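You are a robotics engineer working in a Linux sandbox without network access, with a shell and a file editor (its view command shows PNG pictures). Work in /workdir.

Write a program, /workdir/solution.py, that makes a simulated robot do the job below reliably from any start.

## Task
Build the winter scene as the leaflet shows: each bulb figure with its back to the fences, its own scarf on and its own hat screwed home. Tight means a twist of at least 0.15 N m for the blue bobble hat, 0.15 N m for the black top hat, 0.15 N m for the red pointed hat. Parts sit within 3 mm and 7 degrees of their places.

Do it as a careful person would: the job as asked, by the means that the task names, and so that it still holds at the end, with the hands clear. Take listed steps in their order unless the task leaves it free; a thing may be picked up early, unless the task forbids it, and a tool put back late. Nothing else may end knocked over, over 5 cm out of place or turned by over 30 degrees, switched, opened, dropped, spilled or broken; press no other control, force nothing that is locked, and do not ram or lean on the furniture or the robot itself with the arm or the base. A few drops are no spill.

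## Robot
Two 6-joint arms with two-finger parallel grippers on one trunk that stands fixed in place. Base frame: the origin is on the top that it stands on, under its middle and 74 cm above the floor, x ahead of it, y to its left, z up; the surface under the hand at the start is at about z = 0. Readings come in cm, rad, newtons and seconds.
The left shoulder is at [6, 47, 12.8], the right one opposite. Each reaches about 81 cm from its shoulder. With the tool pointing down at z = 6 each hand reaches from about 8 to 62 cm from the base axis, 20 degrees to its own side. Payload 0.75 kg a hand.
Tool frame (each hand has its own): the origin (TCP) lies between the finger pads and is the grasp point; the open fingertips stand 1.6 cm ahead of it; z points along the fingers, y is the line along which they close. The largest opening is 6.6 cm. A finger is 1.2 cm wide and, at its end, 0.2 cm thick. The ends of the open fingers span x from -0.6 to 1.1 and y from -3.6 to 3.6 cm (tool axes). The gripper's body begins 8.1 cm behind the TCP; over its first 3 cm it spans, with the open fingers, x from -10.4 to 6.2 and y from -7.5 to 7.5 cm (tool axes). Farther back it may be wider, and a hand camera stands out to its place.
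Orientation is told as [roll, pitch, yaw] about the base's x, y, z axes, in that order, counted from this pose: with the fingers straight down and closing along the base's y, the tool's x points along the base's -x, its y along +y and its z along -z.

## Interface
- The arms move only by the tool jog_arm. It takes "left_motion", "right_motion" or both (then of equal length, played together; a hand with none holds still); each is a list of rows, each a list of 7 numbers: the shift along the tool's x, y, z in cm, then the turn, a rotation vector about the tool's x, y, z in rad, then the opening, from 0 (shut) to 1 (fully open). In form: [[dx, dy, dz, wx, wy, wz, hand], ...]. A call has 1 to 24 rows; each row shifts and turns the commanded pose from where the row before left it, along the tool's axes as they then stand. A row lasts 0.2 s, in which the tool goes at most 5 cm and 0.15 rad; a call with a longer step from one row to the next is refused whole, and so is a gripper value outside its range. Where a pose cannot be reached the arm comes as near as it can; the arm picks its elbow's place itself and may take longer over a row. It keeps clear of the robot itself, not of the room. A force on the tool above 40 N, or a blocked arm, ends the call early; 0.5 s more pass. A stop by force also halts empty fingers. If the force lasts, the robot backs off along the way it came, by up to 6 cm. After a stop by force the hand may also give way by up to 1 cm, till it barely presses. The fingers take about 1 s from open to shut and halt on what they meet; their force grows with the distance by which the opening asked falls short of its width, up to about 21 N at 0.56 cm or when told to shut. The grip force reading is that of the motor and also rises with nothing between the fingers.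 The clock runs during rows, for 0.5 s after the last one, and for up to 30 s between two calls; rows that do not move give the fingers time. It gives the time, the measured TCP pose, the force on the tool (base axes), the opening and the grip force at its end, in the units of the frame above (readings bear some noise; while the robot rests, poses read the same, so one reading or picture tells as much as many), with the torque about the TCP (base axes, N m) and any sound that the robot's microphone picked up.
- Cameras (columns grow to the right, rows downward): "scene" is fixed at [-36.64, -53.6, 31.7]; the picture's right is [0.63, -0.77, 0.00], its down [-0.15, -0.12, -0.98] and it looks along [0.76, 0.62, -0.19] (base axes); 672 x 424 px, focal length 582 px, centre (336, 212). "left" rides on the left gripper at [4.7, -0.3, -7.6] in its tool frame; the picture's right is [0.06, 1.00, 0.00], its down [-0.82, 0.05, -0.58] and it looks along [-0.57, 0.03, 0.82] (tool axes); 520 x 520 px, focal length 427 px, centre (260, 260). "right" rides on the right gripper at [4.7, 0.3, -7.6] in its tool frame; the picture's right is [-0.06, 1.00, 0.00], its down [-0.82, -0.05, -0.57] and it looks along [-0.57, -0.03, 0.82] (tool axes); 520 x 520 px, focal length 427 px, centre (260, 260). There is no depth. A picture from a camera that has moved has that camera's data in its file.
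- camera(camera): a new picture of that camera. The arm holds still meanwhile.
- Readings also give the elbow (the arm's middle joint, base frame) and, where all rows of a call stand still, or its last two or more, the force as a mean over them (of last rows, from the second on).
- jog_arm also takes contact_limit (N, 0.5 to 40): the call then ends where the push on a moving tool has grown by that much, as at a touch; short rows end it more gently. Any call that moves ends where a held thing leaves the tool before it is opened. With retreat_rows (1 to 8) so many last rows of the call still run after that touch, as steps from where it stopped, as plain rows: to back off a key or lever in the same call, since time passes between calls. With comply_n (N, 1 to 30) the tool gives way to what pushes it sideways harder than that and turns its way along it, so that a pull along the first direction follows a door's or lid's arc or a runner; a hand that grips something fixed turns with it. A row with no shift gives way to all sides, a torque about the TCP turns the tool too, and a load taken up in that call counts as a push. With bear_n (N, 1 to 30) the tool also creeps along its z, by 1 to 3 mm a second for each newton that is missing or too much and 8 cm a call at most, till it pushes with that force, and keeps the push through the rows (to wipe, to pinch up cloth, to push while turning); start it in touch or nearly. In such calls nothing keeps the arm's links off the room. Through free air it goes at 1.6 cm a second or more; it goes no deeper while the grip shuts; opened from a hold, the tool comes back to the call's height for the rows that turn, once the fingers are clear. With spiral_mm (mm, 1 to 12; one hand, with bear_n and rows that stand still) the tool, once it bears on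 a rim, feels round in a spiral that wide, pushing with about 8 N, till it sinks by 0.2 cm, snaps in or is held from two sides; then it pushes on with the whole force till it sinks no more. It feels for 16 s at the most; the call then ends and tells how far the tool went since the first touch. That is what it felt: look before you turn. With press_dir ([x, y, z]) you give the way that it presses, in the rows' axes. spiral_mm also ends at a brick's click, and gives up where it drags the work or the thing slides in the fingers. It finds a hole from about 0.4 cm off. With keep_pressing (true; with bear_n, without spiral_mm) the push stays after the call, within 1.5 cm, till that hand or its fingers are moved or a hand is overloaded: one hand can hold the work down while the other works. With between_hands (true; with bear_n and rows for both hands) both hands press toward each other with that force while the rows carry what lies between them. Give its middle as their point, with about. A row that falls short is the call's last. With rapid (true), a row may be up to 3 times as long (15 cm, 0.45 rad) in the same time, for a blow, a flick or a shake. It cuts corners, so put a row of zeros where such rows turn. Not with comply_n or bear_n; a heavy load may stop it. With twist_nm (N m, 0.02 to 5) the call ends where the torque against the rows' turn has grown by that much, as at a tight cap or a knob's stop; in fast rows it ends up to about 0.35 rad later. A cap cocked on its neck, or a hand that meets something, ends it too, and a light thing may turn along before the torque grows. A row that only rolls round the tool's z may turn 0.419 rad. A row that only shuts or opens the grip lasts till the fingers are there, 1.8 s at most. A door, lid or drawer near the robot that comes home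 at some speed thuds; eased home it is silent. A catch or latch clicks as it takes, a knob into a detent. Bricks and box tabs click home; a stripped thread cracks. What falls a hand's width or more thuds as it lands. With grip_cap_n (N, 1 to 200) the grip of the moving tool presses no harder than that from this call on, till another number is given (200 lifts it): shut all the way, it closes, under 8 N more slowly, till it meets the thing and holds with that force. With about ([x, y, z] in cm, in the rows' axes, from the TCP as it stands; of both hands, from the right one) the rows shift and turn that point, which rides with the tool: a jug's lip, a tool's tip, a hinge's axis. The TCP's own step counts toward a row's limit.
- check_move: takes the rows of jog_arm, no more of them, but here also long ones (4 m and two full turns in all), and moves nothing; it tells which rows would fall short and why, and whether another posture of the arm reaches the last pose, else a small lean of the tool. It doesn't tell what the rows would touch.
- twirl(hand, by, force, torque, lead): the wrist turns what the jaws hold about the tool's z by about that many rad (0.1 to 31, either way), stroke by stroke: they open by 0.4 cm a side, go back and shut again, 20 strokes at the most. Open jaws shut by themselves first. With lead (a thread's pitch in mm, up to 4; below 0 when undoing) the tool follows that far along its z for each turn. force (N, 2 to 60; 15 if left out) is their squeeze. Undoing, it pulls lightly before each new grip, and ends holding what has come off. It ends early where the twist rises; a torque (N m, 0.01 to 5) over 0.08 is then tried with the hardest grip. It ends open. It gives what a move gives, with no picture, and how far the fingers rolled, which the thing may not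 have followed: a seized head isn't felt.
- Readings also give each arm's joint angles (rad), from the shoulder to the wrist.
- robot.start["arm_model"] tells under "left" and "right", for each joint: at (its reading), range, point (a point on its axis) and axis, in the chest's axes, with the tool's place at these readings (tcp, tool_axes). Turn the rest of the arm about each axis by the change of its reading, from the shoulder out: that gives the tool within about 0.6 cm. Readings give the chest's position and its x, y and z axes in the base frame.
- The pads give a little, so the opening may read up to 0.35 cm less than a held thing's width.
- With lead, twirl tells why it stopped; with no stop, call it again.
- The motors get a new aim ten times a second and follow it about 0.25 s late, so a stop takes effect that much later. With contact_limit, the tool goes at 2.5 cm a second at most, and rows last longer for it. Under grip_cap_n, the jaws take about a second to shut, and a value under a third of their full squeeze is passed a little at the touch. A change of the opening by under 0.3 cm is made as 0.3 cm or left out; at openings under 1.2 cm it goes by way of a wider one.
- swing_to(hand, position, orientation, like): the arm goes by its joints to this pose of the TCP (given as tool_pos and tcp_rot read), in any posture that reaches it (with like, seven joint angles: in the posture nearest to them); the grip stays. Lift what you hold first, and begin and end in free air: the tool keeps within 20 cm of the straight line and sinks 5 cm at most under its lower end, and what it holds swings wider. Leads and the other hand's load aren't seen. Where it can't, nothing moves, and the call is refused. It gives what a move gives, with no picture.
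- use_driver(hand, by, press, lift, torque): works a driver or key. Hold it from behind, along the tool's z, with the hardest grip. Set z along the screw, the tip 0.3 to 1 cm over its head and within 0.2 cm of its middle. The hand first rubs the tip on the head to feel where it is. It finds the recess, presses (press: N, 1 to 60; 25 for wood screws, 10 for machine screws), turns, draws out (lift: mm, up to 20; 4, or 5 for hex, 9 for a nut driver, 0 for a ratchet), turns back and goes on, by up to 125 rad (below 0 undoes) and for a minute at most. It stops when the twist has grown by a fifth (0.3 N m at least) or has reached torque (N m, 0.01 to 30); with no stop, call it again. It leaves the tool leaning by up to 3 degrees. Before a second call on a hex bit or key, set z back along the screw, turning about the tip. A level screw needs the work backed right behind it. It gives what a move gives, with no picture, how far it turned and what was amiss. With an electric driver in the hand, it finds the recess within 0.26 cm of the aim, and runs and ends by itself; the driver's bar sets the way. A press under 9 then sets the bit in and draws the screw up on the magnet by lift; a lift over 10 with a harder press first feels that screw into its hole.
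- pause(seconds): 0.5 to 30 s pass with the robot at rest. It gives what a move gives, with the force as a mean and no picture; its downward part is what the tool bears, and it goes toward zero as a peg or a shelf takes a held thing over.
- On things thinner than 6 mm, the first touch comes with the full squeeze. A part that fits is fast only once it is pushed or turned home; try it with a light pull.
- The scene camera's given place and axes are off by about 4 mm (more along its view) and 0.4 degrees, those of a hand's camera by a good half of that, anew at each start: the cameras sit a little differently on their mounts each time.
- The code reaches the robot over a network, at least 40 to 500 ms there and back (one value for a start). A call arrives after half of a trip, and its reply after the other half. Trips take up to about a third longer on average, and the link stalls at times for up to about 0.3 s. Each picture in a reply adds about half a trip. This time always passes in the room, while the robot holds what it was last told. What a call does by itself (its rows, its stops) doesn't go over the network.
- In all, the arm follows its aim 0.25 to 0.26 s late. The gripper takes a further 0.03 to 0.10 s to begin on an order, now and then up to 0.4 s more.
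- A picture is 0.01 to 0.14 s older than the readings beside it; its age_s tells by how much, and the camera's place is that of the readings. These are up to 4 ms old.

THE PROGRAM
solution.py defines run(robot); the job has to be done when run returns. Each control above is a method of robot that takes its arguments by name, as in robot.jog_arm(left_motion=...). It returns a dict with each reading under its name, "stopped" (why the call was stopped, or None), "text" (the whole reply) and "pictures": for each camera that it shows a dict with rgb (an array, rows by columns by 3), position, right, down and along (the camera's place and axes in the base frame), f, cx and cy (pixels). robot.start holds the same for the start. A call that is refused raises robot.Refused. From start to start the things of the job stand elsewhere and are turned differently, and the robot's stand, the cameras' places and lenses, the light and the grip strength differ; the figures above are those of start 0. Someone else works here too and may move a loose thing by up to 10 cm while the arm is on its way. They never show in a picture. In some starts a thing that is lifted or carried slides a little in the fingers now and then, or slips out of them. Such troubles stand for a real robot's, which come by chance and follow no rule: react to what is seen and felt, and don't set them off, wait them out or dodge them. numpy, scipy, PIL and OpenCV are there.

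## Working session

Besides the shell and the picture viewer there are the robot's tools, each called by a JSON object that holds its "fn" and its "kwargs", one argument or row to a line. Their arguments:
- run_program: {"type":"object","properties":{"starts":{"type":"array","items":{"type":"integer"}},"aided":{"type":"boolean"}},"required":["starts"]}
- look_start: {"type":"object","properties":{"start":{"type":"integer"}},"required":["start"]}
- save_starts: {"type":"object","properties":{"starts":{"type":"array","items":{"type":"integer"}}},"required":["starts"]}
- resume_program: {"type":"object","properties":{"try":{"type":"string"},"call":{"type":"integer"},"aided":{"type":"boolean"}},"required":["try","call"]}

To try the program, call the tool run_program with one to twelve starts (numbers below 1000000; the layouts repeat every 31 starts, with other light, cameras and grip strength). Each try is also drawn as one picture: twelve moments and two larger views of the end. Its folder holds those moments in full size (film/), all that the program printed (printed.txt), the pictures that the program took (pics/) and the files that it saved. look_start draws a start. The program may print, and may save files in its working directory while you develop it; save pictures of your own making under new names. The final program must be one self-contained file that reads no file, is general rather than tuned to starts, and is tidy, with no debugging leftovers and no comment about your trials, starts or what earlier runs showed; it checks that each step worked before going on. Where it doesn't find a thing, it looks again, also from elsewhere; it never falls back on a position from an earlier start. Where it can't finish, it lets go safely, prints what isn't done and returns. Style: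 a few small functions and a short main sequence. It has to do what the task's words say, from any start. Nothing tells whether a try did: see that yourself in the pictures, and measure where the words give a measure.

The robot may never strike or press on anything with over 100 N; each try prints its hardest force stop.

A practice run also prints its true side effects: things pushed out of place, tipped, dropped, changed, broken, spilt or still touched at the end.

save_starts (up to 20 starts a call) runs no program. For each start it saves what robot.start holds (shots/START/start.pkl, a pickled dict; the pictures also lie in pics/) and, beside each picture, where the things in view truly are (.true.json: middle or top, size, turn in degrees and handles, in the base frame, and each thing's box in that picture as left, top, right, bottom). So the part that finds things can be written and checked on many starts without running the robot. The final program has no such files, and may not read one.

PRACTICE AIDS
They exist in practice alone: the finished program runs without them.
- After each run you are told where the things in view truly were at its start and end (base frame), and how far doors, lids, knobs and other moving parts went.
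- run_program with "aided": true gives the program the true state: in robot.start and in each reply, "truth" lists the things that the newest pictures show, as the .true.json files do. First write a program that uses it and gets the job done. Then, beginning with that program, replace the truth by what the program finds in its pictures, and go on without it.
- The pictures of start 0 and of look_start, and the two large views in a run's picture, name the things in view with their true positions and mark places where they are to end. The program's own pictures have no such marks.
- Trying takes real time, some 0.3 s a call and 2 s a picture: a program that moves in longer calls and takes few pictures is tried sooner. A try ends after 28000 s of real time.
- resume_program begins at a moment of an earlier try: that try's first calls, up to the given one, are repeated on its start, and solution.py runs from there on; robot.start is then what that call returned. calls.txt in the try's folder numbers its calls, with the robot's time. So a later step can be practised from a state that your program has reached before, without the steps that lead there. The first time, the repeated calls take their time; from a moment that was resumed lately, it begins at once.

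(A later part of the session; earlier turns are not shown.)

```bash
cd /workdir; cat src/a_geom.py src/b_shapes.py src/c_models.py
```

```text
"""Builds the winter scene: figures, scarves, hats, fences and trees, in the leaflet's order.

Lengths are in cm and angles in rad. A pose is a 4 x 4 matrix; a part's own z is its upright axis.
"""
import itertools
from contextlib import suppress
from copy import copy
from dataclasses import dataclass, field
from functools import cached_property

import cv2
import numpy as np
from scipy.optimize import least_squares
from scipy.spatial import ConvexHull, KDTree
from scipy.spatial.transform import Rotation

DEG = np.pi / 180
UP = np.array([0.0, 0.0, 1.0])
FINGERS_DOWN = np.diag([-1.0, 1.0, -1.0])
OUTWARD_LIMIT, INWARD_LIMIT, BACK_LIMIT = -1.09, 1.335, -0.55  # farther round or back, the arm meets the robot's body


class Trouble(Exception):
    """A step did not work; the caller looks again and retries, or gives up safely."""


class Unseen(Trouble):
    """The pictures do not show a held thing well."""


class Dropped(Trouble):
    """A held thing has left the fingers."""


# ---------------------------------------------------------------- geometry

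def rot_x(a):
    c, s = np.cos(a), np.sin(a)
    return np.array([[1.0, 0, 0], [0, c, -s], [0, s, c]])


def rot_y(a):
    c, s = np.cos(a), np.sin(a)
    return np.array([[c, 0, s], [0, 1.0, 0], [-s, 0, c]])


def rot_z(a):
    c, s = np.cos(a), np.sin(a)
    return np.array([[c, -s, 0], [s, c, 0], [0, 0, 1.0]])


def rot(vector):
    return cv2.Rodrigues(np.array(vector, float))[0]


def rot_vector(R):
    return Rotation.from_matrix(R).as_rotvec()


def pose(R=np.eye(3), p=(0, 0, 0)):
    T = np.eye(4)
    T[:3, :3], T[:3, 3] = R, p
    return T


def shift(x=0.0, y=0.0, z=0.0):
    return pose(p=(x, y, z))


def inv(T):
    return pose(T[:3, :3].T, -T[:3, :3].T @ T[:3, 3])


def carry(T, points):
    """Points given in the frame T, told in the frame that T is given in."""
    return np.asarray(points) @ T[:3, :3].T + T[:3, 3]


def nudged(T, step):
    """T after a small turn (step[:3]) and shift (step[3:]) in its own axes."""
    return T @ pose(rot(step[:3]), step[3:])


def step_between(A, B):
    D = inv(A) @ B
    return np.r_[rot_vector(D[:3, :3]), D[:3, 3]]


def unit(v):
    return v / np.maximum(np.linalg.norm(v, axis=-1, keepdims=True), 1e-9)


def length(v):
    return np.linalg.norm(v, axis=-1)


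def wrap(angle, period=2 * np.pi):
    return (angle + period / 2) % period - period / 2


def heading(T):
    return np.arctan2(T[1, 0], T[0, 0])


def lean(T):
    return np.arccos(np.clip(T[2, 2], -1, 1))


def flattened(T):
    """The pose as it would be, standing upright on the table."""
    return pose(rot_z(heading(T)), T[:3, 3] * [1, 1, 0])


def grid(*axes):
    return np.stack(np.meshgrid(*axes, indexing="ij"), -1).reshape(-1, len(axes))


def axes_along(direction):
    """Axes whose z has this direction."""
    z = unit(direction)
    return rot_z(np.arctan2(z[1], z[0])) @ rot_y(np.arccos(np.clip(z[2], -1, 1)))


def hand_axes(yaw, pitch=0.0, roll=0.0):
    """Tool axes; with a negative pitch the fingers point out along the yaw."""
    return rot_z(yaw) @ rot_y(pitch) @ rot_x(roll) @ FINGERS_DOWN


class Chain:
    """Kinematics of one arm: waist, shoulder, elbow and a wrist whose three axes meet.

    Joint angles are the motors' readings; offsets and stand tell how the true arm differs from them.
    """

    def __init__(self, model, chest):
        points, at = np.array(model["point"]), model["at"]
        upper = points[3] - points[1]
        self.sign = model["axis"][0][2]
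        self.shoulder = points[1] + chest
        self.upper, self.fore = length(upper), length(points[5] - points[3])
        self.hand = length(model["tcp"] - points[5])
        self.crook = np.arctan2(length(upper[:2]), upper[2]) * np.sign(upper[0]) - at[1]
        self.low, self.high = np.delete(model["range"], 2, axis=0).T
        self.low[[0, 1, 2, 4]], self.high[0] = (OUTWARD_LIMIT, BACK_LIMIT, self.crook + 0.2, 0.25), INWARD_LIMIT
        self.offsets, self.stand = np.zeros(6), shift(*self.shoulder)

    def links(self, q):
        """Elbow, wrist and tool pose."""
        q = q + self.offsets
        waist = self.stand[:3, :3] @ rot_z(self.sign * q[0])
        elbow = self.stand[:3, 3] + waist @ rot_y(q[1] + self.crook)[:, 2] * self.upper
        fore = waist @ rot_y(q[1] + q[2])
        wrist = elbow + fore[:, 2] * self.fore
        R = fore @ rot_z(self.sign * q[3]) @ rot_y(q[4]) @ rot_z(self.sign * q[5])
        return elbow, wrist, pose(R, wrist + R[:, 2] * self.hand)

    def tool(self, q):
        return self.links(q)[2]

    def solve(self, T):
        """Joint angles for a tool pose (or an array of them), with the elbow up and the wrist bent downward."""
        T = inv(self.stand) @ T
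        w = T[..., :3, 3] - T[..., :3, 2] * self.hand
        bend = np.arccos(np.clip((length(w) ** 2 - self.upper ** 2 - self.fore ** 2) / (2 * self.upper * self.fore), -1, 1))
        tip = np.arctan2(length(w[..., :2]), w[..., 2])
        tip = tip - np.arctan2(self.fore * np.sin(bend), self.upper + self.fore * np.cos(bend))
        waist = np.arctan2(w[..., 1], w[..., 0])
        level = (T[..., 0, :3] + 1j * T[..., 1, :3]) * np.exp(-1j * waist)[..., None]
        steep = (T[..., 2, :3] + 1j * level.real) * np.exp(-1j * (tip + bend))[..., None]
        x, y, z = steep.imag, level.imag, steep.real  # the tool's axes along those of the forearm
        return wrap(np.stack([self.sign * waist, tip - self.crook, bend + self.crook,
                              self.sign * np.arctan2(y[..., 2], x[..., 2]), np.arccos(np.clip(z[..., 2], -1, 1)),
                              self.sign * np.arctan2(z[..., 1], -z[..., 0])], -1) - self.offsets)

    def slack(self, q):
        """How far the joints are from their ends, a straight elbow and a straight wrist."""
        return np.minimum(q - self.low, self.high - q).min(-1)

    def eased(self, q):
        """The nearest posture that is fit for quick moves, in which a stretched elbow could snap through."""
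        return np.clip(q, self.low + [0.06, 0.06, 0.27, 0.06, 0.06, 0.06], self.high - 0.06)


# ---------------------------------------------------------------- shapes

# Each paint beside the table's colour: least and most log lightness, log red / green, log blue / green, their spread.
PAINTS = {
    "table": (-0.65, 0.22, 0.0, 0.0, 0.02), "plaque": (0.1, 0.8, -0.035, 0.04, 0.02), "wood": (-0.4, 0.45, 0.2, -0.35, 0.05),
    "white": (-0.25, 0.8, 0.06, -0.04, 0.03), "black": (-2.4, -0.85, 0.12, -0.2, 0.17), "stick": (-1.1, 0.0, 0.17, -0.29, 0.05),
    "brown": (-1.5, 0.0, 0.33, -0.68, 0.08), "skin": (-0.6, 0.25, 0.29, -0.28, 0.05), "leaf": (-1.9, -0.6, -0.75, -0.85, 0.16),
    "green": (-1.7, -0.4, -0.85, -1.0, 0.2), "red": (-1.6, -0.1, 1.2, -0.4, 0.16), "blue": (-1.1, 0.0, -0.7, 0.56, 0.12),
    "purple": (-1.4, 0.0, 0.54, 0.72, 0.14), "yellow": (-0.9, 0.2, 0.24, -1.45, 0.12)}
PAINT = {name: k for k, name in enumerate([*PAINTS, "mirror", "bright"])}
SIDES = np.array([(rot_z(2.4 * k) @ rot_y(np.arccos(1 - (k + 0.5) / 75)))[:, 2] for k in range(150)])


def thinned(points, spacing):
    """Indices of points that lie about a spacing apart."""
    cells = np.floor(points / spacing + 0.37).astype(int) @ [1, 1009, 1009 ** 2]
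    return np.unique(cells, return_index=True)[1]


class Lathe:
    """A turned solid. Its profile runs counterclockwise as (radius, z, paint of the stretch that follows)."""
    CELL = 0.04

    def __init__(self, profile, x=0.0):
        self.origin = np.array([x, 0.0, 0.0])
        corners = np.array([p[:2] for p in profile], float)
        rows = []
        for a, b, (*_, paint) in zip(corners, corners[1:], profile):
            normal = unit(np.array([b[1] - a[1], a[0] - b[0]]))
            for t in np.linspace(0, 1, 2 + int(length(b - a) / 0.25)):
                rows.append([*(a + (b - a) * t), *normal, PAINT[paint]])
        r, z, nr, nz, paint = np.array(rows).T[..., None]
        turn = np.linspace(0, 2 * np.pi, 49)
        self.points = np.stack([r * np.cos(turn), r * np.sin(turn), z + 0 * turn], -1) + self.origin
        self.normals = np.stack([nr * np.cos(turn), nr * np.sin(turn), nz + 0 * turn], -1)
        self.paints = (paint + 0 * turn).astype(int)
        self.low = np.array([-corners[:, 0].max(), corners[:, 1].min()]) - 2
        mask = np.zeros(((corners.max(0) + 2 - self.low) / self.CELL).astype(int)[::-1], np.uint8)
        cv2.fillPoly(mask, [np.round((corners * [s, 1] - self.low) / self.CELL).astype(int) for s in (1, -1)], 1)
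        outside, inside = (cv2.distanceTransform(m, cv2.DIST_L2, 0) for m in (1 - mask, mask))
        self.field = (outside - inside) * self.CELL

    def skin(self):
        return self.points.reshape(-1, 3), self.normals.reshape(-1, 3), self.paints.ravel()

    def distance(self, points):
        p = points - self.origin
        cell = (np.stack([np.hypot(p[..., 0], p[..., 1]), p[..., 2]], -1) - self.low) / self.CELL
        held = np.clip(cell, 0, np.array(self.field.shape[::-1]) - 1)
        k = np.round(held).astype(int)
        return self.field[k[..., 1], k[..., 0]] + 0.7 * length(cell - held) * self.CELL

    def outline(self, eye):
        facing = ((eye - self.points) * self.normals).sum(-1)
        found = []
        for a, b in ((np.s_[:-1], np.s_[1:]), (np.s_[:, :-1], np.s_[:, 1:])):
            turns = facing[a] * facing[b] < 0
            t = (facing[a][turns] / (facing[a][turns] - facing[b][turns]))[:, None]
            mix = [v[a][turns] * (1 - t) + v[b][turns] * t for v in (self.points, self.normals)]
            found.append((mix[0], unit(mix[1]), np.where(facing[a] > 0, self.paints[a], self.paints[b])[turns]))
        return [np.concatenate(column) for column in zip(*found)]


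class Block:
    """A convex solid with flat faces. Where its creases show, they count as outline too."""

    def __init__(self, corners, paint="black", creases=False):
        self.creases = creases
        self.hull = hull = ConvexHull(corners)
        self.paint, self.planes = PAINT[paint], np.unique(hull.equations.round(6), axis=0)
        points, sides = [], []
        for face, (triangle, neighbours) in enumerate(zip(hull.simplices, hull.neighbors)):
            for k, other in enumerate(neighbours):
                pair = hull.equations[[face, other], :3]
                if other > face and pair[0] @ pair[1] < 0.999:
                    a, b = hull.points[np.delete(triangle, k)]
                    count = 1 + int(length(b - a) / 0.3)
                    points += [a + (b - a) * (i + 0.5) / count for i in range(count)]
                    sides += [pair] * count
        self.edges, self.sides = np.array(points), np.array(sides)

    def skin(self):
        points, normals = [], []
        for triangle, plane in zip(self.hull.points[self.hull.simplices], self.hull.equations):
            count = 2 + int(length(triangle - triangle[[1, 2, 0]]).max() / 0.5)
            mix = grid(*[np.linspace(0, 1, count)] * 2)
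            mix = mix[mix.sum(1) < 1.001]
            points.append(triangle[0] + mix @ (triangle[1:] - triangle[0]))
            normals.append(np.tile(plane[:3], (len(mix), 1)))
        points = np.concatenate(points)
        return points, np.concatenate(normals), np.full(len(points), self.paint)

    def distance(self, points):
        return (points @ self.planes[:, :3].T + self.planes[:, 3]).max(-1)

    def outline(self, eye):
        facing = ((eye - self.edges)[:, None] * self.sides).sum(-1)
        crease = (facing.min(1) > 0.2 * length(eye - self.edges)) & self.creases
        shown = (facing.prod(1) < 0) | crease
        normals = (facing[:, ::-1, None] * self.sides * [[1], [-1]]).sum(1) * np.sign(facing[:, 1:])
        return self.edges[shown], unit(normals[shown]), np.where(crease, PAINT["mirror"], self.paint)[shown]


def box(x, y, z, paint="black", creases=False):
    """A block from its spans; a single number is a span of that much to either side."""
    return Block(grid(*[(-s, s) if np.isscalar(s) else s for s in (x, y, z)]), paint, creases)


class Shape:
    """A rigid thing made of lathes and blocks."""

    def __init__(self, *solids, spacing=0.5):
        self.solids, self.spacing, self.marks = solids, spacing, []
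        points, normals, paints = map(np.concatenate, zip(*(s.skin() for s in solids)))
        bare = np.flatnonzero(self.distance(points + 0.1 * normals) > 0)
        keep = bare[thinned(points[bare] + 0.4 * normals[bare] * spacing, spacing)]
        self.points, self.normals, self.paints = points[keep], normals[keep], paints[keep]
        self.middle = (points.min(0) + points.max(0)) / 2
        self.radius, self.half = length(points - self.middle).max(), np.ptp(points, axis=0) / 2

    def distance(self, points):
        """About how far the points are from the surface, negative inside."""
        return np.min([s.distance(points) for s in self.solids], 0)

    def outline(self, eye):
        """Points on the outline as seen from the eye, normals across the line of sight, and paints."""
        points, normals, paints = map(np.concatenate, zip(*(s.outline(eye) for s in self.solids)))
        keep = thinned(points + 0.1 * normals, self.spacing / 2)
        return points[keep], normals[keep], paints[keep]

    def topped(self, other, z):
        """This shape with a turned one set on it at this height."""
        top = copy(other.solids[0])
        top.origin, top.points = top.origin + z * UP, top.points + z * UP
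        both = Shape(*self.solids, top)
        both.paints = np.where(both.points[:, 2] < z, self.paints[KDTree(self.points).query(both.points)[1]], both.paints)
        both.marks = self.marks
        return both

    @cached_property
    def looks(self):
        """For each of the SIDES that it may be seen from: points that show, points just beside it, and their paints."""
        random, gap, looks = np.random.default_rng(0), max(self.spacing, 0.6), []
        for side in SIDES:
            facing, depth = self.normals @ side, self.points @ side
            flat = self.points - np.outer(depth, side)
            tree = KDTree(flat)
            apart, near = tree.query(flat, 10)
            covered = ((apart < 0.7 * self.spacing) & (depth[near] > depth[:, None] + 2.5 * self.spacing)).any(1)
            shown = np.maximum(facing - 0.2, 0) * ~covered + 1e-9
            outward = gap * unit(self.normals - np.outer(facing, side))
            beside = (tree.query(flat + outward)[0] > 0.75 * gap) + 1e-9
            a, b = (random.choice(len(flat), 100, p=weights / weights.sum()) for weights in (shown, beside))
            looks.append(([self.points[a], self.points[b] + outward[b]], [self.paints[a], self.paints[b]]))
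        return [np.array(column) for column in zip(*looks)]


class PlaqueShape(Shape):
    """The plaque; its outline is the rim of its top face and of its pockets and holes."""
    TOP = 1.8
    POCKETS = ((-9, -2.8), (0, -2.8), (9, -2.8))
    FENCE_HOLES = ((-7.7, 5), (-1.7, 5), (1.7, 5), (7.7, 5))
    TREE_HOLES = ((-12.5, 4), (12.5, 4))

    def __init__(self):
        super().__init__(box(15, 7, (0, self.TOP), "plaque"), spacing=2)
        rims = [self.square((0, 0), (14.98, 6.98), 0.8, 1)] + [self.square(c, (1.44, 1.44), 0.3, -1) for c in self.POCKETS]
        around = np.array([rot_z(a)[:2, 0] for a in np.arange(10) * np.pi / 5])
        for holes, radius in ((self.FENCE_HOLES, 0.275), (self.TREE_HOLES, 0.405)):
            rims += [(c + radius * around, -around) for c in holes]
        points, outward = map(np.concatenate, zip(*rims))
        self.rim = np.c_[points, np.full(len(points), self.TOP)]
        self.outward = np.c_[outward, np.zeros(len(points))]
        self.outer = np.arange(len(points)) < len(rims[0][0])

    @staticmethod
    def square(centre, half, step, sign):
        points, normals = [], []
        for axis, side in itertools.product((0, 1), (-1, 1)):
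            normal, along, span = side * np.eye(2)[axis], np.eye(2)[1 - axis], half[1 - axis] - 0.3
            for s in np.linspace(-span, span, int(2 * span / step)):
                points.append(centre + normal * half[axis] + along * s)
                normals.append(sign * normal)
        return np.array(points), np.array(normals)

    def outline(self, eye):
        rays = eye - self.rim
        crisp = ~self.outer | ((rays * self.outward).sum(1) < 0)
        normals = unit(np.cross(rays, np.cross(self.outward, UP)))
        normals *= np.sign((normals * self.outward).sum(1, keepdims=True))
        return self.rim[crisp], normals[crisp], np.full(crisp.sum(), PAINT["bright"])


PLAQUE = PlaqueShape()


def finger(side):
    tip = grid((-0.12, 0.82), (0, 0.12), (1.6,))
    root = grid((-3.3, 2.4), (0.3, 2.6), (-4.3, -8))
    return Block(np.r_[tip, root] * [1, side, 1])


FINGERS = [Shape(finger(side), spacing=0.6) for side in (-1, 1)]
HAND = Shape(box(2.8, 7.5, (-10.3, -8)), box((2.8, 6.3), 1.4, (-10, -7.2)), box((-10.6, -2.8), 2.6, (-14, -9.3)),
             box(2.8, 3.2, (-23, -10.3)), spacing=1.2)
LIMB = Shape(Lathe([(0, -3, "black"), (3.8, -2, "black"), (3.8, 32, "black"), (0, 33.5, "black")]), spacing=3)
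TRUNK = Shape(Lathe([(0, 0, "mirror"), (6, 0, "mirror"), (6, 12, "blue"), (3, 14, "blue"), (3, 40, "blue"), (0, 40, "blue")]),
              spacing=3)
ARM_BASE = Shape(Lathe([(r, z, "black") for r, z in ((0, 0), (11.5, 0), (11.5, 2), (7, 2), (7, 14), (0, 14))]),
                 box((-19, 0), 6, (0, 7)), spacing=3)


def hand_pieces(tool, width):
    """The hand's shapes with their poses."""
    return [(HAND, tool)] + [(shape, tool @ shift(y=side * width / 2)) for shape, side in zip(FINGERS, (-1, 1))]


def arc(radius, z, first, last, paint, count=6):
    """A stretch of a ball's profile, between two latitudes in degrees."""
    return [(radius * np.cos(a), z + radius * np.sin(a), paint) for a in np.linspace(first, last, count) * DEG]


FACINGS = np.arange(-180, 180, 2) * DEG


def log_colour(paint):
    darkest, lightest, red, blue, _ = PAINTS[paint]
    return (darkest + lightest) / 2 + np.array([red, 0, blue]) - (red + blue) / 3


def bulb(body, waist, face, *patches):
    """A figure that faces its own -y; its patches of paint are (z, half height, half angle, paint).

    For each patch it has a mark: points all round the figure at that height, the half angle, and the change of colour.
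    """
    ball = arc(3.0, 4.4, -60, -7, body, 7)[:-1] + [(2.98, 4.05, waist)] + arc(3.0, 4.4, 7.6, 28, body, 4)
    neck = [(2.18, 6.5, body), (1.92, 7.0, face), (1.52, 8.0, face), (1.33, 8.9, face)]
    cap = [(1.27, 9.3, "mirror"), (1.27, 11.1, "black"), (0.85, 11.38, "black"), (0, 11.48, "black")]
    shape = Shape(Lathe([(0, 1.4, "white"), (1.45, 1.4, "white")] + ball + neck + cap), box(1.35, 1.35, (0, 1.4), "brown", True))
    heights, radii = np.array([(z, r) for r, z, _ in ball + neck + cap]).T
    around = np.arctan2(shape.points[:, 0], -shape.points[:, 1])
    for z, tall, wide, paint in patches:
        shape.paints[np.hypot((shape.points[:, 2] - z) / tall, around / (wide * DEG)) < 0.9] = PAINT[paint]
        levels = z + tall * np.array([-0.35, 0, 0.35])
        belt = np.stack(np.broadcast_arrays(*np.multiply.outer([np.sin(FACINGS), -np.cos(FACINGS)], np.interp(levels, heights, radii)),
                                            levels), -1)
        shape.marks.append((belt, wide * DEG, log_colour(paint) - log_colour(body if z < 7 else face)))
    return shape


def tree():
    profile = [(0, 0, "brown"), (0.3, 0, "brown"), (0.385, 0.1, "brown"), (0.385, 2.8, "leaf")]
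    for r, z in ((1.97, 2.8), (1.97, 3.9), (1.1, 5), (1.55, 5), (1.55, 5.9), (0.75, 7.1), (1.17, 7.1), (1.15, 7.95), (0, 9.8)):
        profile.append((r, z, "leaf"))
    return Shape(Lathe(profile), spacing=0.4)


def fence():
    post = [(r, z, "stick") for r, z in ((0, 0), (0.15, 0), (0.235, 0.1), (0.235, 5.6), (0.15, 5.7), (0, 5.7))]
    picket = np.r_[grid((-0.5, 0.5), (-0.22, 0.22), (1.65, 5.7)), grid((0,), (-0.22, 0.22), (6.4,))]
    rails = [box(3.9, y, z, "stick") for y in ((-0.4, -0.22), (0.22, 0.4)) for z in ((2.2, 3.1), (4.3, 5.2))]
    return Shape(*rails, *(Lathe(post, x) for x in (-3, 3)), *(Block(picket + [x, 0, 0], "stick") for x in (-1.6, 0, 1.6)),
                 spacing=0.4)


def scarf(paint):
    section = (2.2, 0), (2.7, 0), (2.84, 0.25), (2.84, 0.75), (2.7, 1), (2.2, 1), (2.08, 0.75), (2.08, 0.25), (2.2, 0)
    return Shape(Lathe([(r, z, paint) for r, z in section]), spacing=0.4)


def hat(brim, body, crown):
    inside = [(0, 2.1, body), (1.37, 2.1, body), (1.37, 0.3, brim), (1.5, 0, brim)]
    return Shape(Lathe(inside + [(2.1, 0, brim), (2.1, 0.4, brim)] + crown), spacing=0.4)


def board(*rails):
    return Shape(box(12, 13, (0, 0.8), "wood"), *(box(11, y, (0.8, z), "wood") for y, z in rails), spacing=1.5)


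PENGUIN = bulb("black", "black", "black", (4.4, 2.1, 46, "white"), (8.35, 0.95, 49, "white"))
SNOWMAN = bulb("white", "white", "white", *((z, 0.22, 5, "black") for z in (4.05, 5.05, 6.0)), (8.3, 0.2, 11, "brown"))
ELF = bulb("green", "black", "skin", *((z, 0.15, 8, "yellow") for z in (3.95, 4.9, 5.75)), (8.12, 0.2, 11, "red"))
TREE, FENCE = tree(), fence()
BOBBLE_HAT = hat("white", "blue", [(1.7, 0.4, "blue"), (1.7, 2.35, "blue"), (1.5, 2.9, "blue"), (0.9, 3.35, "blue")]
                 + arc(0.55, 4.0, -60, 90, "white"))
TOP_HAT = hat("black", "black", [(1.72, 0.4, "red"), (1.72, 1.1, "black"), (1.72, 3.43, "black"), (0, 3.43, "black")])
POINTED_HAT = hat("white", "red", [(1.72, 0.4, "red"), (1.72, 2.3, "red")] + arc(0.57, 5.6, -60, 90, "white"))
FIGURE_BOARD = board(((4.5, 9.5), 2.3), ((-3.2, -0.8), 2.3), ((-10.2, -7.8), 2.3))
HAT_BOARD = board(((-7.8, -7.0), 1.5), ((-5.0, -4.2), 1.5))
LEAFLET = Shape(Block(np.r_[grid((-22, 22), (-9.6, 9.6), (0,)), grid((-22, 22), (-2, 2), (26.5,))]), spacing=5)
WALLS = Shape(box(60, (65.5, 80), (0, 70)), box((36, 50), 80, (0, 70)), spacing=20)  # from midway between the boards
UNSEEN = Shape(box((15, 70), 70, (0, 13)), box((48, 80), 70, (0, 30)), box((66, 80), 70, (0, 70)), box(80, (62, 80), (0, 70)),
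               spacing=20)
```

```bash
cd /workdir; cat src/d_arm.py src/e_view.py
```

```text
# ---------------------------------------------------------------- arm

OPENING = 6.6
FRICTION_LAG = np.array([0.3, 0.55, 0.6, 0.25, 0.25, 0.45]) * DEG
ERROR_SPREAD = np.r_[np.array([0.8, 0.3, 0.35, 3, 1.5, 3.5, 0.17, 0.17, 0.17]) * DEG, 0.17, 0.17, 0.17,
                     0.3 * DEG, 0.3 * DEG, 0.3, 0.3, 0.1]


class Link:
    """The robot, and its newest readings of both arms."""

    def __init__(self, robot):
        self.robot, self.start, self.reply = robot, robot.start, robot.start

    def call(self, control, **arguments):
        self.reply = getattr(self.robot, control)(**arguments)
        return self.reply


class Arm:
    """One arm. Its aim and readings are in the motors' terms; all other poses are true ones, that is, calibrated."""

    def __init__(self, link, side):
        self.link, self.side = link, side
        self.motors, self.chain = (Chain(link.start["arm_model"][side], np.array(link.start["chest position"]))
                                   for _ in range(2))
        self.foot = ARM_BASE, shift(*self.chain.shoulder[:2])
        self.mount = self.lens = inv(self.read_pose()) @ camera_pose(link.start["pictures"][side])
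        self.errors = np.zeros(len(ERROR_SPREAD))
        self.sag, self.way = np.zeros(6), np.zeros(6)
        self.aim, self.opening = self.read_pose(), min(self.width, OPENING)
        self.load = self.grip = self.table_colour = None
        self.booked = []  # postures that the other arm has to leave room for

    def read(self, name):
        return np.array(self.link.reply[f"{self.side}_{name}"])

    def read_pose(self):
        return pose(Rotation.from_euler("xyz", self.read("tcp_rot")).as_matrix() @ FINGERS_DOWN,
                    self.read("tool_pos"))

    @property
    def width(self):
        return float(self.read("grip_width"))

    @property
    def q(self):
        return self.motors.solve(self.read_pose())

    @property
    def tool(self):
        return self.chain.tool(self.q)

    @property
    def lead(self):
        """How far the aim lies from where it would hold the tool still."""
        return (self.aim - self.motors.tool(self.q + self.sag))[:3, 3]

    def assume(self, errors):
        """Takes these joint offsets and errors of the camera's mount and of the arm's stand as true."""
        self.errors, self.chain.offsets, self.lens = errors, errors[:6], nudged(self.mount, errors[6:12])
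        self.chain.stand = nudged(shift(*self.chain.shoulder), np.insert(errors[12:], 2, 0))

    def pieces(self, q=None, width=None):
        """The shapes and poses of the hand, the limbs and what the hand holds."""
        elbow, wrist, tool = self.chain.links(self.q if q is None else q)
        limbs = [(LIMB, pose(axes_along(b - a), a)) for a, b in ((self.chain.shoulder, elbow), (elbow, wrist))]
        load = [(self.load.shape, tool @ self.grip)] if self.load else []
        return hand_pieces(tool, self.width if width is None else width) + limbs + load

    def jog(self, steps, **options):
        """Plays steps of the aim (turn, shift); returns whether they all ran as asked."""
        for first in range(0, len(steps), 24):
            part = steps[first:first + 24]
            rows = [[*map(float, s[3:]), *map(float, s[:3]), self.opening / OPENING] for s in part]
            reply = self.link.call("jog_arm", **{f"{self.side}_motion": rows}, **options)
            for step in part:
                self.aim = nudged(self.aim, step)
            cut_short = reply["stopped"] or "out of reach" in reply["text"]
            if cut_short:
                self.forget_aim()
            self.check_load()
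            if cut_short:
                return False
        return True

    def check_load(self):
        thing, reported = self.load, "left the tool" in (self.link.reply["stopped"] or "")
        if thing and not self.opening and (reported or self.width < 0.55 * thing.width_in(self.grip)):
            thing.pose, self.load = self.tool @ self.grip, None
            thing.lose()
            raise Dropped(f"the {thing.name} has slipped out of the fingers")

    def forget_aim(self):
        self.aim = self.read_pose()
        self.sag, self.way = np.zeros(6), np.zeros(6)

    def steps_through(self, aims, pace):
        """Row steps that take the aim through these joint angles, none longer than the pace; short ones at full stretch."""
        steps, here = [], self.aim
        start = self.motors.solve(here)
        for end in aims:
            longest = min(pace, 0.3 + 16 * (min(start[2], end[2]) - self.motors.crook) ** 2)
            for count in itertools.count(1):
                poses = [here] + [self.motors.tool(start + (end - start) * (k + 1) / count) for k in range(count)]
                leg = np.array([step_between(a, b) for a, b in zip(poses, poses[1:])])
                if length(leg[:, :3]).max() < 0.145 and length(leg[:, 3:]).max() < longest:
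                    break
            steps += list(leg)
            start, here = end, poses[-1]
        return steps

    def aim_for(self, q):
        """The aim that holds the joints at q: it leads by what friction and weight take."""
        return q + self.sag + self.way * FRICTION_LAG

    def follow(self, path, pace=3.5, still=0, **options):
        """Follows a path of joint angles."""
        before, aims = self.q, []
        for q in path:
            moving = np.abs(q - before) > 0.15 * DEG
            self.way = np.where(moving, np.sign(q - before), self.way)
            aims.append(self.aim_for(q))
            before = np.where(moving, q, before)
        return self.jog(self.steps_through(aims, pace) + [np.zeros(6)] * still, **options)

    def learn(self, share=0.7):
        """Notes how far the joints have come to rest from their aim, in free air."""
        self.sag += share * (self.motors.solve(self.aim) - self.aim_for(self.q))

    def relax(self):
        """Brings the aim back to where the arm is, so that it presses on nothing."""
        self.way = np.zeros(6)
        self.follow([self.q])

    def slide(self, offsets, **options):
        """Shifts the aim, a row for each of these offsets from where it is now; the hand keeps its direction."""
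        steps = np.diff([np.zeros(3), *offsets], axis=0) @ self.aim[:3, :3]
        return self.jog([np.r_[0, 0, 0, step] for step in steps], **options)

    def set_opening(self, width, **options):
        self.opening = float(np.clip(width, 0, OPENING))
        self.jog([np.zeros(6)], **options)

    def picture(self):
        shot = self.link.robot.camera(camera=self.side)["pictures"][self.side]
        return View(self, shot)


# ---------------------------------------------------------------- pictures

def camera_pose(shot):
    axes = np.array([shot["right"], shot["down"], shot["along"]], float).T
    return pose(Rotation.from_matrix(axes).as_matrix(), shot["position"])


def sample(image, pixels, outside=np.nan):
    """The image's values at pixel positions of any shape."""
    flat = np.clip(pixels.reshape(-1, 2), -9, 9999).astype(np.float32)
    padded = np.pad(flat, ((0, -len(flat) % 1024 or 1024), (0, 0))).reshape(-1, 1024, 2)
    values = cv2.remap(image, padded, None, cv2.INTER_LINEAR, borderValue=(outside,) * 4)
    return values.reshape((-1,) + image.shape[2:])[:len(flat)].reshape(pixels.shape[:-1] + image.shape[2:])


def hidden(eye, points, pieces, margin=0.0):
    """Which of the points lie behind one of the (shape, pose) pieces."""
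    covered = np.zeros(len(points), bool)
    rays, far = unit(eye - points), length(eye - points)
    for shape, T in pieces:
        to_middle = carry(T, shape.middle) - points
        along = (to_middle * rays).sum(1)
        near = (length(to_middle - along[:, None] * rays) < shape.radius + margin) & (along > -shape.radius) & ~covered
        start, way = carry(inv(T), points[near]), rays[near] @ T[:3, :3]
        t = np.maximum(along[near] - shape.radius, 0.4)
        blocked = np.zeros(len(t), bool)
        for _ in range(14 if near.any() else 0):
            gap = shape.distance(start + way * t[:, None]) - margin
            blocked |= (gap < 0.02) & (t < far[near])
            t += np.maximum(gap, 0.25)
        covered[near] = blocked
    return covered


def paint_odds(colours):
    """For colours told as multiples of the table's: from -1 to 1, how much they are each paint and no background."""
    logs = np.log(colours + 0.1)
    light, tint = logs.mean(-1), logs[..., ::2] - logs[..., 1:2]
    grain = 0.006 / np.exp(light)
    fits = []
    for darkest, lightest, *hue, spread in PAINTS.values():
        depth, way = length(np.array(hue)), unit(np.array(hue))
        wide, long = grain + spread, grain + spread + 0.14 * depth
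        miss = (((light - np.clip(light, darkest, lightest)) / 0.15) ** 2 + ((tint @ way - depth) / long) ** 2
                + ((tint * tint).sum(-1) - (tint @ way) ** 2) / wide ** 2)
        fits.append((1 + miss / 8) ** -5.5)
    grounds = [PAINT[name] for name in ("table", "plaque", "wood")]
    rivals = [0.01 + 0.5 * sum(fits[g] for g in grounds if g != k) for k in range(len(fits))]
    return np.array([(fit - rival) / (fit + rival) for fit, rival in zip(fits, rivals)] + [0 * light], np.float32)


class View:
    """A hand camera's picture, with the calibrated pose that it was taken from."""

    def __init__(self, arm, shot):
        self.arm, self.width, self.rgb = arm, arm.width, shot["rgb"]
        self.f, self.centre = shot["f"], np.array([shot["cx"], shot["cy"]]) - 0.5
        self.q = arm.motors.solve(camera_pose(shot) @ inv(arm.mount))
        self.known_odds = []
        self.place()
        self.free = self.beside_fingers()

    def place(self):
        self.tool = self.arm.chain.tool(self.q)
        self.pose = self.tool @ self.arm.lens

    def moved(self, change):
        """The same picture, as if all that it shows had been moved along with the camera."""
        view = copy(self)
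        view.pose = change @ self.pose
        return view

    @property
    def eye(self):
        return self.pose[:3, 3]

    @property
    def image(self):
        return cv2.GaussianBlur(self.rgb.astype(np.float32), (0, 0), 0.7)

    @property
    def brightness(self):
        return 4 * np.log(cv2.transform(self.image, np.ones((1, 3)) / 3) + 20)

    def pixels(self, points):
        c = (points - self.eye) @ self.pose[:3, :3]
        return self.f * c[..., :2] / np.maximum(c[..., 2:], 0.5) + self.centre

    def beside_fingers(self):
        """A mask that is 1 where the picture shows the room and not this hand's fingers."""
        near = np.zeros(self.rgb.shape[:2], np.uint8)
        for shape, T in hand_pieces(self.tool, self.width)[1:]:
            cv2.fillConvexPoly(near, cv2.convexHull(self.pixels(carry(T, shape.points)).astype(np.int32)), 1)
        dark = cv2.dilate(near, np.ones((31, 31))) & (self.image.max(2) < 0.6 * np.percentile(self.image, 75))
        return 1 - cv2.dilate(dark | cv2.erode(near, np.ones((31, 31))), np.ones((7, 7))).astype(np.float32)

    @property
    def odds(self):
        """For each paint, at half size and in percent: how much the picture looks like it; 0 where it tells nothing."""
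        if not self.known_odds:
            small, free = (cv2.resize(m, None, fx=0.5, fy=0.5, interpolation=cv2.INTER_AREA) for m in (self.image, self.free))
            odds = paint_odds(small / self.arm.table_colour)
            odds[PAINT["white"]][small.min(2) > 238] = odds[PAINT["plaque"]][small.min(2) > 238] = 0.7
            self.known_odds.append(np.pad(np.round(100 * odds * free).astype(np.int8), ((0, 0), (1, 1), (1, 1))))
        return self.known_odds[0]

    def paint(self, index, pixels):
        if index == PAINT["bright"]:
            return sample(self.brightness, pixels, 0)
        return sample(self.odds[index] / np.float32(100), pixels / 2 + 0.75, 0)

    def cells(self, points):
        """Where the points lie in the flattened maps of the odds."""
        size = len(self.odds[0])
        cells = np.clip(self.pixels(points) / 2 + 1.25, 0, size - 1).astype(np.int32)
        return cells[..., 1] * size + cells[..., 0]

    def unexplained(self, pieces):
        """A map like those of the odds that is 1 where the picture shows the room, and none of these pieces."""
        mask = np.pad(self.free[::2, ::2], 1)
        for shape, T in pieces:
            points = carry(T, shape.points + 0.15 * shape.normals)
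            points = points[(points - self.eye) @ self.pose[:3, 2] > 3]
            if len(points):
                cv2.fillConvexPoly(mask, cv2.convexHull((self.pixels(points) / 2 + 1.25).astype(np.int32)), 0)
        return mask

    def shows(self, points):
        """Which of the points lie in the free part of the picture."""
        return (sample(self.free, self.pixels(points), 0) > 0.5) & ((points - self.eye) @ self.pose[:3, 2] > 5)

    def find_edges(self, points, normals, paints, reach):
        """Looks for each outline point's edge within a reach of pixels.

        Returns how far outward it lies (pixels), the pixels to a cm there, and whether it was looked for and found.
        """
        across = (normals @ self.pose[:3, :3])[:, :2]
        scale = self.f / np.maximum((points - self.eye) @ self.pose[:3, 2], 0.5) / np.maximum(length(across), 0.2)
        s = np.arange(-reach - 2.5, reach + 2.6, 0.5)
        line = self.pixels(points)[:, None] + unit(across)[:, None] * s[:, None]
        colour, free = sample(self.image, line, 0), sample(self.free, line, 0) > 0.99
        like = np.zeros(line.shape[:2])
        for index in np.unique(paints):
            like[paints == index] = self.paint(index, line[paints == index])
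        contrast = length(colour[:, 2:-6] - colour[:, 6:-2]) * (free[:, :-8] & free[:, 8:])
        score = contrast * np.clip(0.2 + like[:, :-8] - like[:, 8:], 0, 1) * np.exp(-0.5 * (s[4:-4] / reach) ** 2)
        peak = (contrast[:, 1:-1] >= contrast[:, :-2]) & (contrast[:, 1:-1] >= contrast[:, 2:])
        k, i = np.argmax(score[:, 1:-1] * peak, 1) + 1, np.arange(len(points))
        a, b, c = (contrast[i, k + d] for d in (-1, 0, 1))
        offset = s[4:-4][k] + 0.25 * np.clip((a - c) / np.minimum(a - 2 * b + c, -1e-6), -1, 1)
        looked = free[:, len(s) // 2 - 4] & free[:, len(s) // 2 + 4]
        return offset, scale, looked, looked & peak[i, k - 1] & (b > 10) & (score[i, k] > 1.5)


@dataclass
class Fit:
    pose: np.ndarray
    information: np.ndarray
    count: int
    support: float
    likeness: float = 0.0
    face_seen: bool = False

    @property
    def merit(self):
        return self.likeness + self.support * min(1, self.count / 150)

    def good(self, count=30, support=0.55):
        return self.count >= count and self.support >= support


def doubt(turn, move, tilt=None, height=None):
    """Information matrix of a pose's step for these standard deviations."""
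    tilt, height = tilt or turn, height or move
    return np.diag(np.array([tilt, tilt, turn, move, move, height], float) ** -2)


def fit_outline(shape, guess, views, prior, others=(), reaches=(8, 6, 4, 3, 2, 2), start=None, focus=None):
    """The pose near the guess at which the shape's outline lies on the pictures' edges, above all near the focus points."""
    T = guess if start is None else start
    for reach in reaches:
        rows, offsets, places, looked_for = [], [], [], 0
        for view in views:
            points, normals, paints = shape.outline(carry(inv(T), view.eye))
            world, outward = carry(T, points), normals @ T[:3, :3].T
            own = [] if shape is PLAQUE else [(shape, T)]
            shown = ~(hidden(view.eye, world + 0.12 * outward, own) | hidden(view.eye, world, [*others, *view.robot], 0.1))
            offset, scale, looked, found = view.find_edges(world[shown], outward[shown], paints[shown], reach)
            rows.append((np.c_[np.cross(points, normals), normals][shown] * scale[:, None])[found])
            offsets.append(offset[found])
            places.append(world[shown][found])
            looked_for += looked.sum()
        J, offsets, places = map(np.concatenate, (rows, offsets, places))
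        heed = 1 if focus is None else 0.06 + 6 / (1 + (length(places[:, None] - focus).min(1) / 2.4) ** 6)
        step, back = np.zeros(6), step_between(T, guess)
        for soft in np.array([1.0, 0.5, 0.3, 0.25]) * reach:
            weight = heed / (1 + ((offsets - J @ step) / soft) ** 2) ** 2 / (0.3 + 0.2 * reach) ** 2
            information = J.T @ (J * weight[:, None])
            step = np.linalg.solve(information + prior, J.T @ (weight * offsets) + prior @ back)
        T = nudged(T, step)
    count = int((np.abs(offsets - J @ step) < 1.2).sum())
    return Fit(T, information, count, count / max(looked_for, 1))


# ---------------------------------------------------------------- plaque and calibration

def search_plaque(view, near=None, spread=40.0):
    """The plaque's rough pose, from matching its rims against the picture as seen from above."""
    cell, centre = 0.3, np.array([32.0, 5.0]) if near is None else near[:2, 3]
    ticks = np.arange(-spread - 17, spread + 17, cell)
    floor = np.c_[grid(ticks, ticks) + centre, np.full(len(ticks) ** 2, PLAQUE.TOP)]
    light = np.where(view.free > 0, cv2.GaussianBlur(view.brightness, (0, 0), 1.2), np.nan)
    top = sample(light.astype(np.float32), view.pixels(floor)).reshape(len(ticks), -1)
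    slope = np.nan_to_num(np.stack(np.gradient(top), -1))
    slope = cv2.GaussianBlur(slope / (length(slope)[..., None] + 0.12), (0, 0), 0.8).astype(np.float32)
    turns = np.arange(0, 360, 3) * DEG if near is None else heading(near) + np.arange(-12, 13, 2) * DEG
    best = (-np.inf,)
    for turn, scale in itertools.product(turns, (0.95, 1.0, 1.05)):
        template = np.zeros((119, 119, 2), np.float32)
        cells = np.round(scale * PLAQUE.rim @ rot_z(turn).T / cell).astype(int) + 59
        np.add.at(template, (cells[:, 0], cells[:, 1]), -(PLAQUE.outward @ rot_z(turn).T)[:, :2])
        _, score, _, (j, i) = cv2.minMaxLoc(cv2.matchTemplate(slope, template, cv2.TM_CCORR))
        best = max(best, (score, turn, scale, i + 59, j + 59))
    _, turn, scale, i, j = best
    middle = view.eye + (np.array([*(centre + ticks[[i, j]]), PLAQUE.TOP]) - view.eye) / scale
    return pose(rot_z(turn), middle - PLAQUE.TOP * UP)


def sight_plaque(view, near=None, others=()):
    """The plaque as this picture alone has it, looked for ever more widely; None if it is not seen."""
    loose = doubt(0.1, 2.0)
    for spread in (40,) if near is None else (0, 5, 40):
        guess = search_plaque(view, near if spread < 40 else None, spread) if spread else near
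        fit = fit_outline(PLAQUE, guess, [view], loose, others, (9, 7, 5, 4, 3, 2, 2))
        if fit.good(35 if others else 60, 0.75):
            return fit
    return None


def table_colour(views, plaque):
    """The colour of the table round the plaque, in these pictures."""
    around = carry(plaque, np.r_[grid(np.arange(-17, 18, 2), (-10, 10), (0,)), grid((-18, 18), np.arange(-8, 9, 2), (0,))])
    colours = np.concatenate([sample(v.image, v.pixels(around), 0)[sample(v.free, v.pixels(around), 0) > 0.9] for v in views])
    return np.median(colours[np.ptp(colours, axis=1) < 0.25 * colours.max(1)], 0)


def calibrate(arms, sightings, plaque):
    """Fits the arms' errors and the plaque's pose to sightings: (view, plaque in camera axes, information)."""
    noise = np.linalg.inv(doubt(0.02 * DEG, 0.025))
    weights = [np.linalg.cholesky(np.linalg.inv(0.5 * np.linalg.inv(info + doubt(0.1, 2.0)) + noise)).T
               for *_, info in sightings]
    spread = np.tile(ERROR_SPREAD, len(arms))

    def misses(x):
        for arm, errors in zip(arms, np.split(x[3:], len(arms))):
            arm.assume(errors)
        T = pose(rot_z(x[2]), (x[0], x[1], 0))
        for view, *_ in sightings:
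            view.place()
        return np.concatenate([W @ step_between(view.pose @ seen, T) for (view, seen, _), W in zip(sightings, weights)]
                              + [x[3:] / spread])

    start = np.concatenate([plaque[:2, 3], [heading(plaque)]] + [arm.errors for arm in arms])
    x = least_squares(misses, start, x_scale=np.r_[1, 1, 0.03, spread], loss="soft_l1", f_scale=2.5, max_nfev=15).x
    each = length(misses(x)[:6 * len(sightings)].reshape(-1, 6))
    return pose(rot_z(x[2]), (x[0], x[1], 0)), each
```

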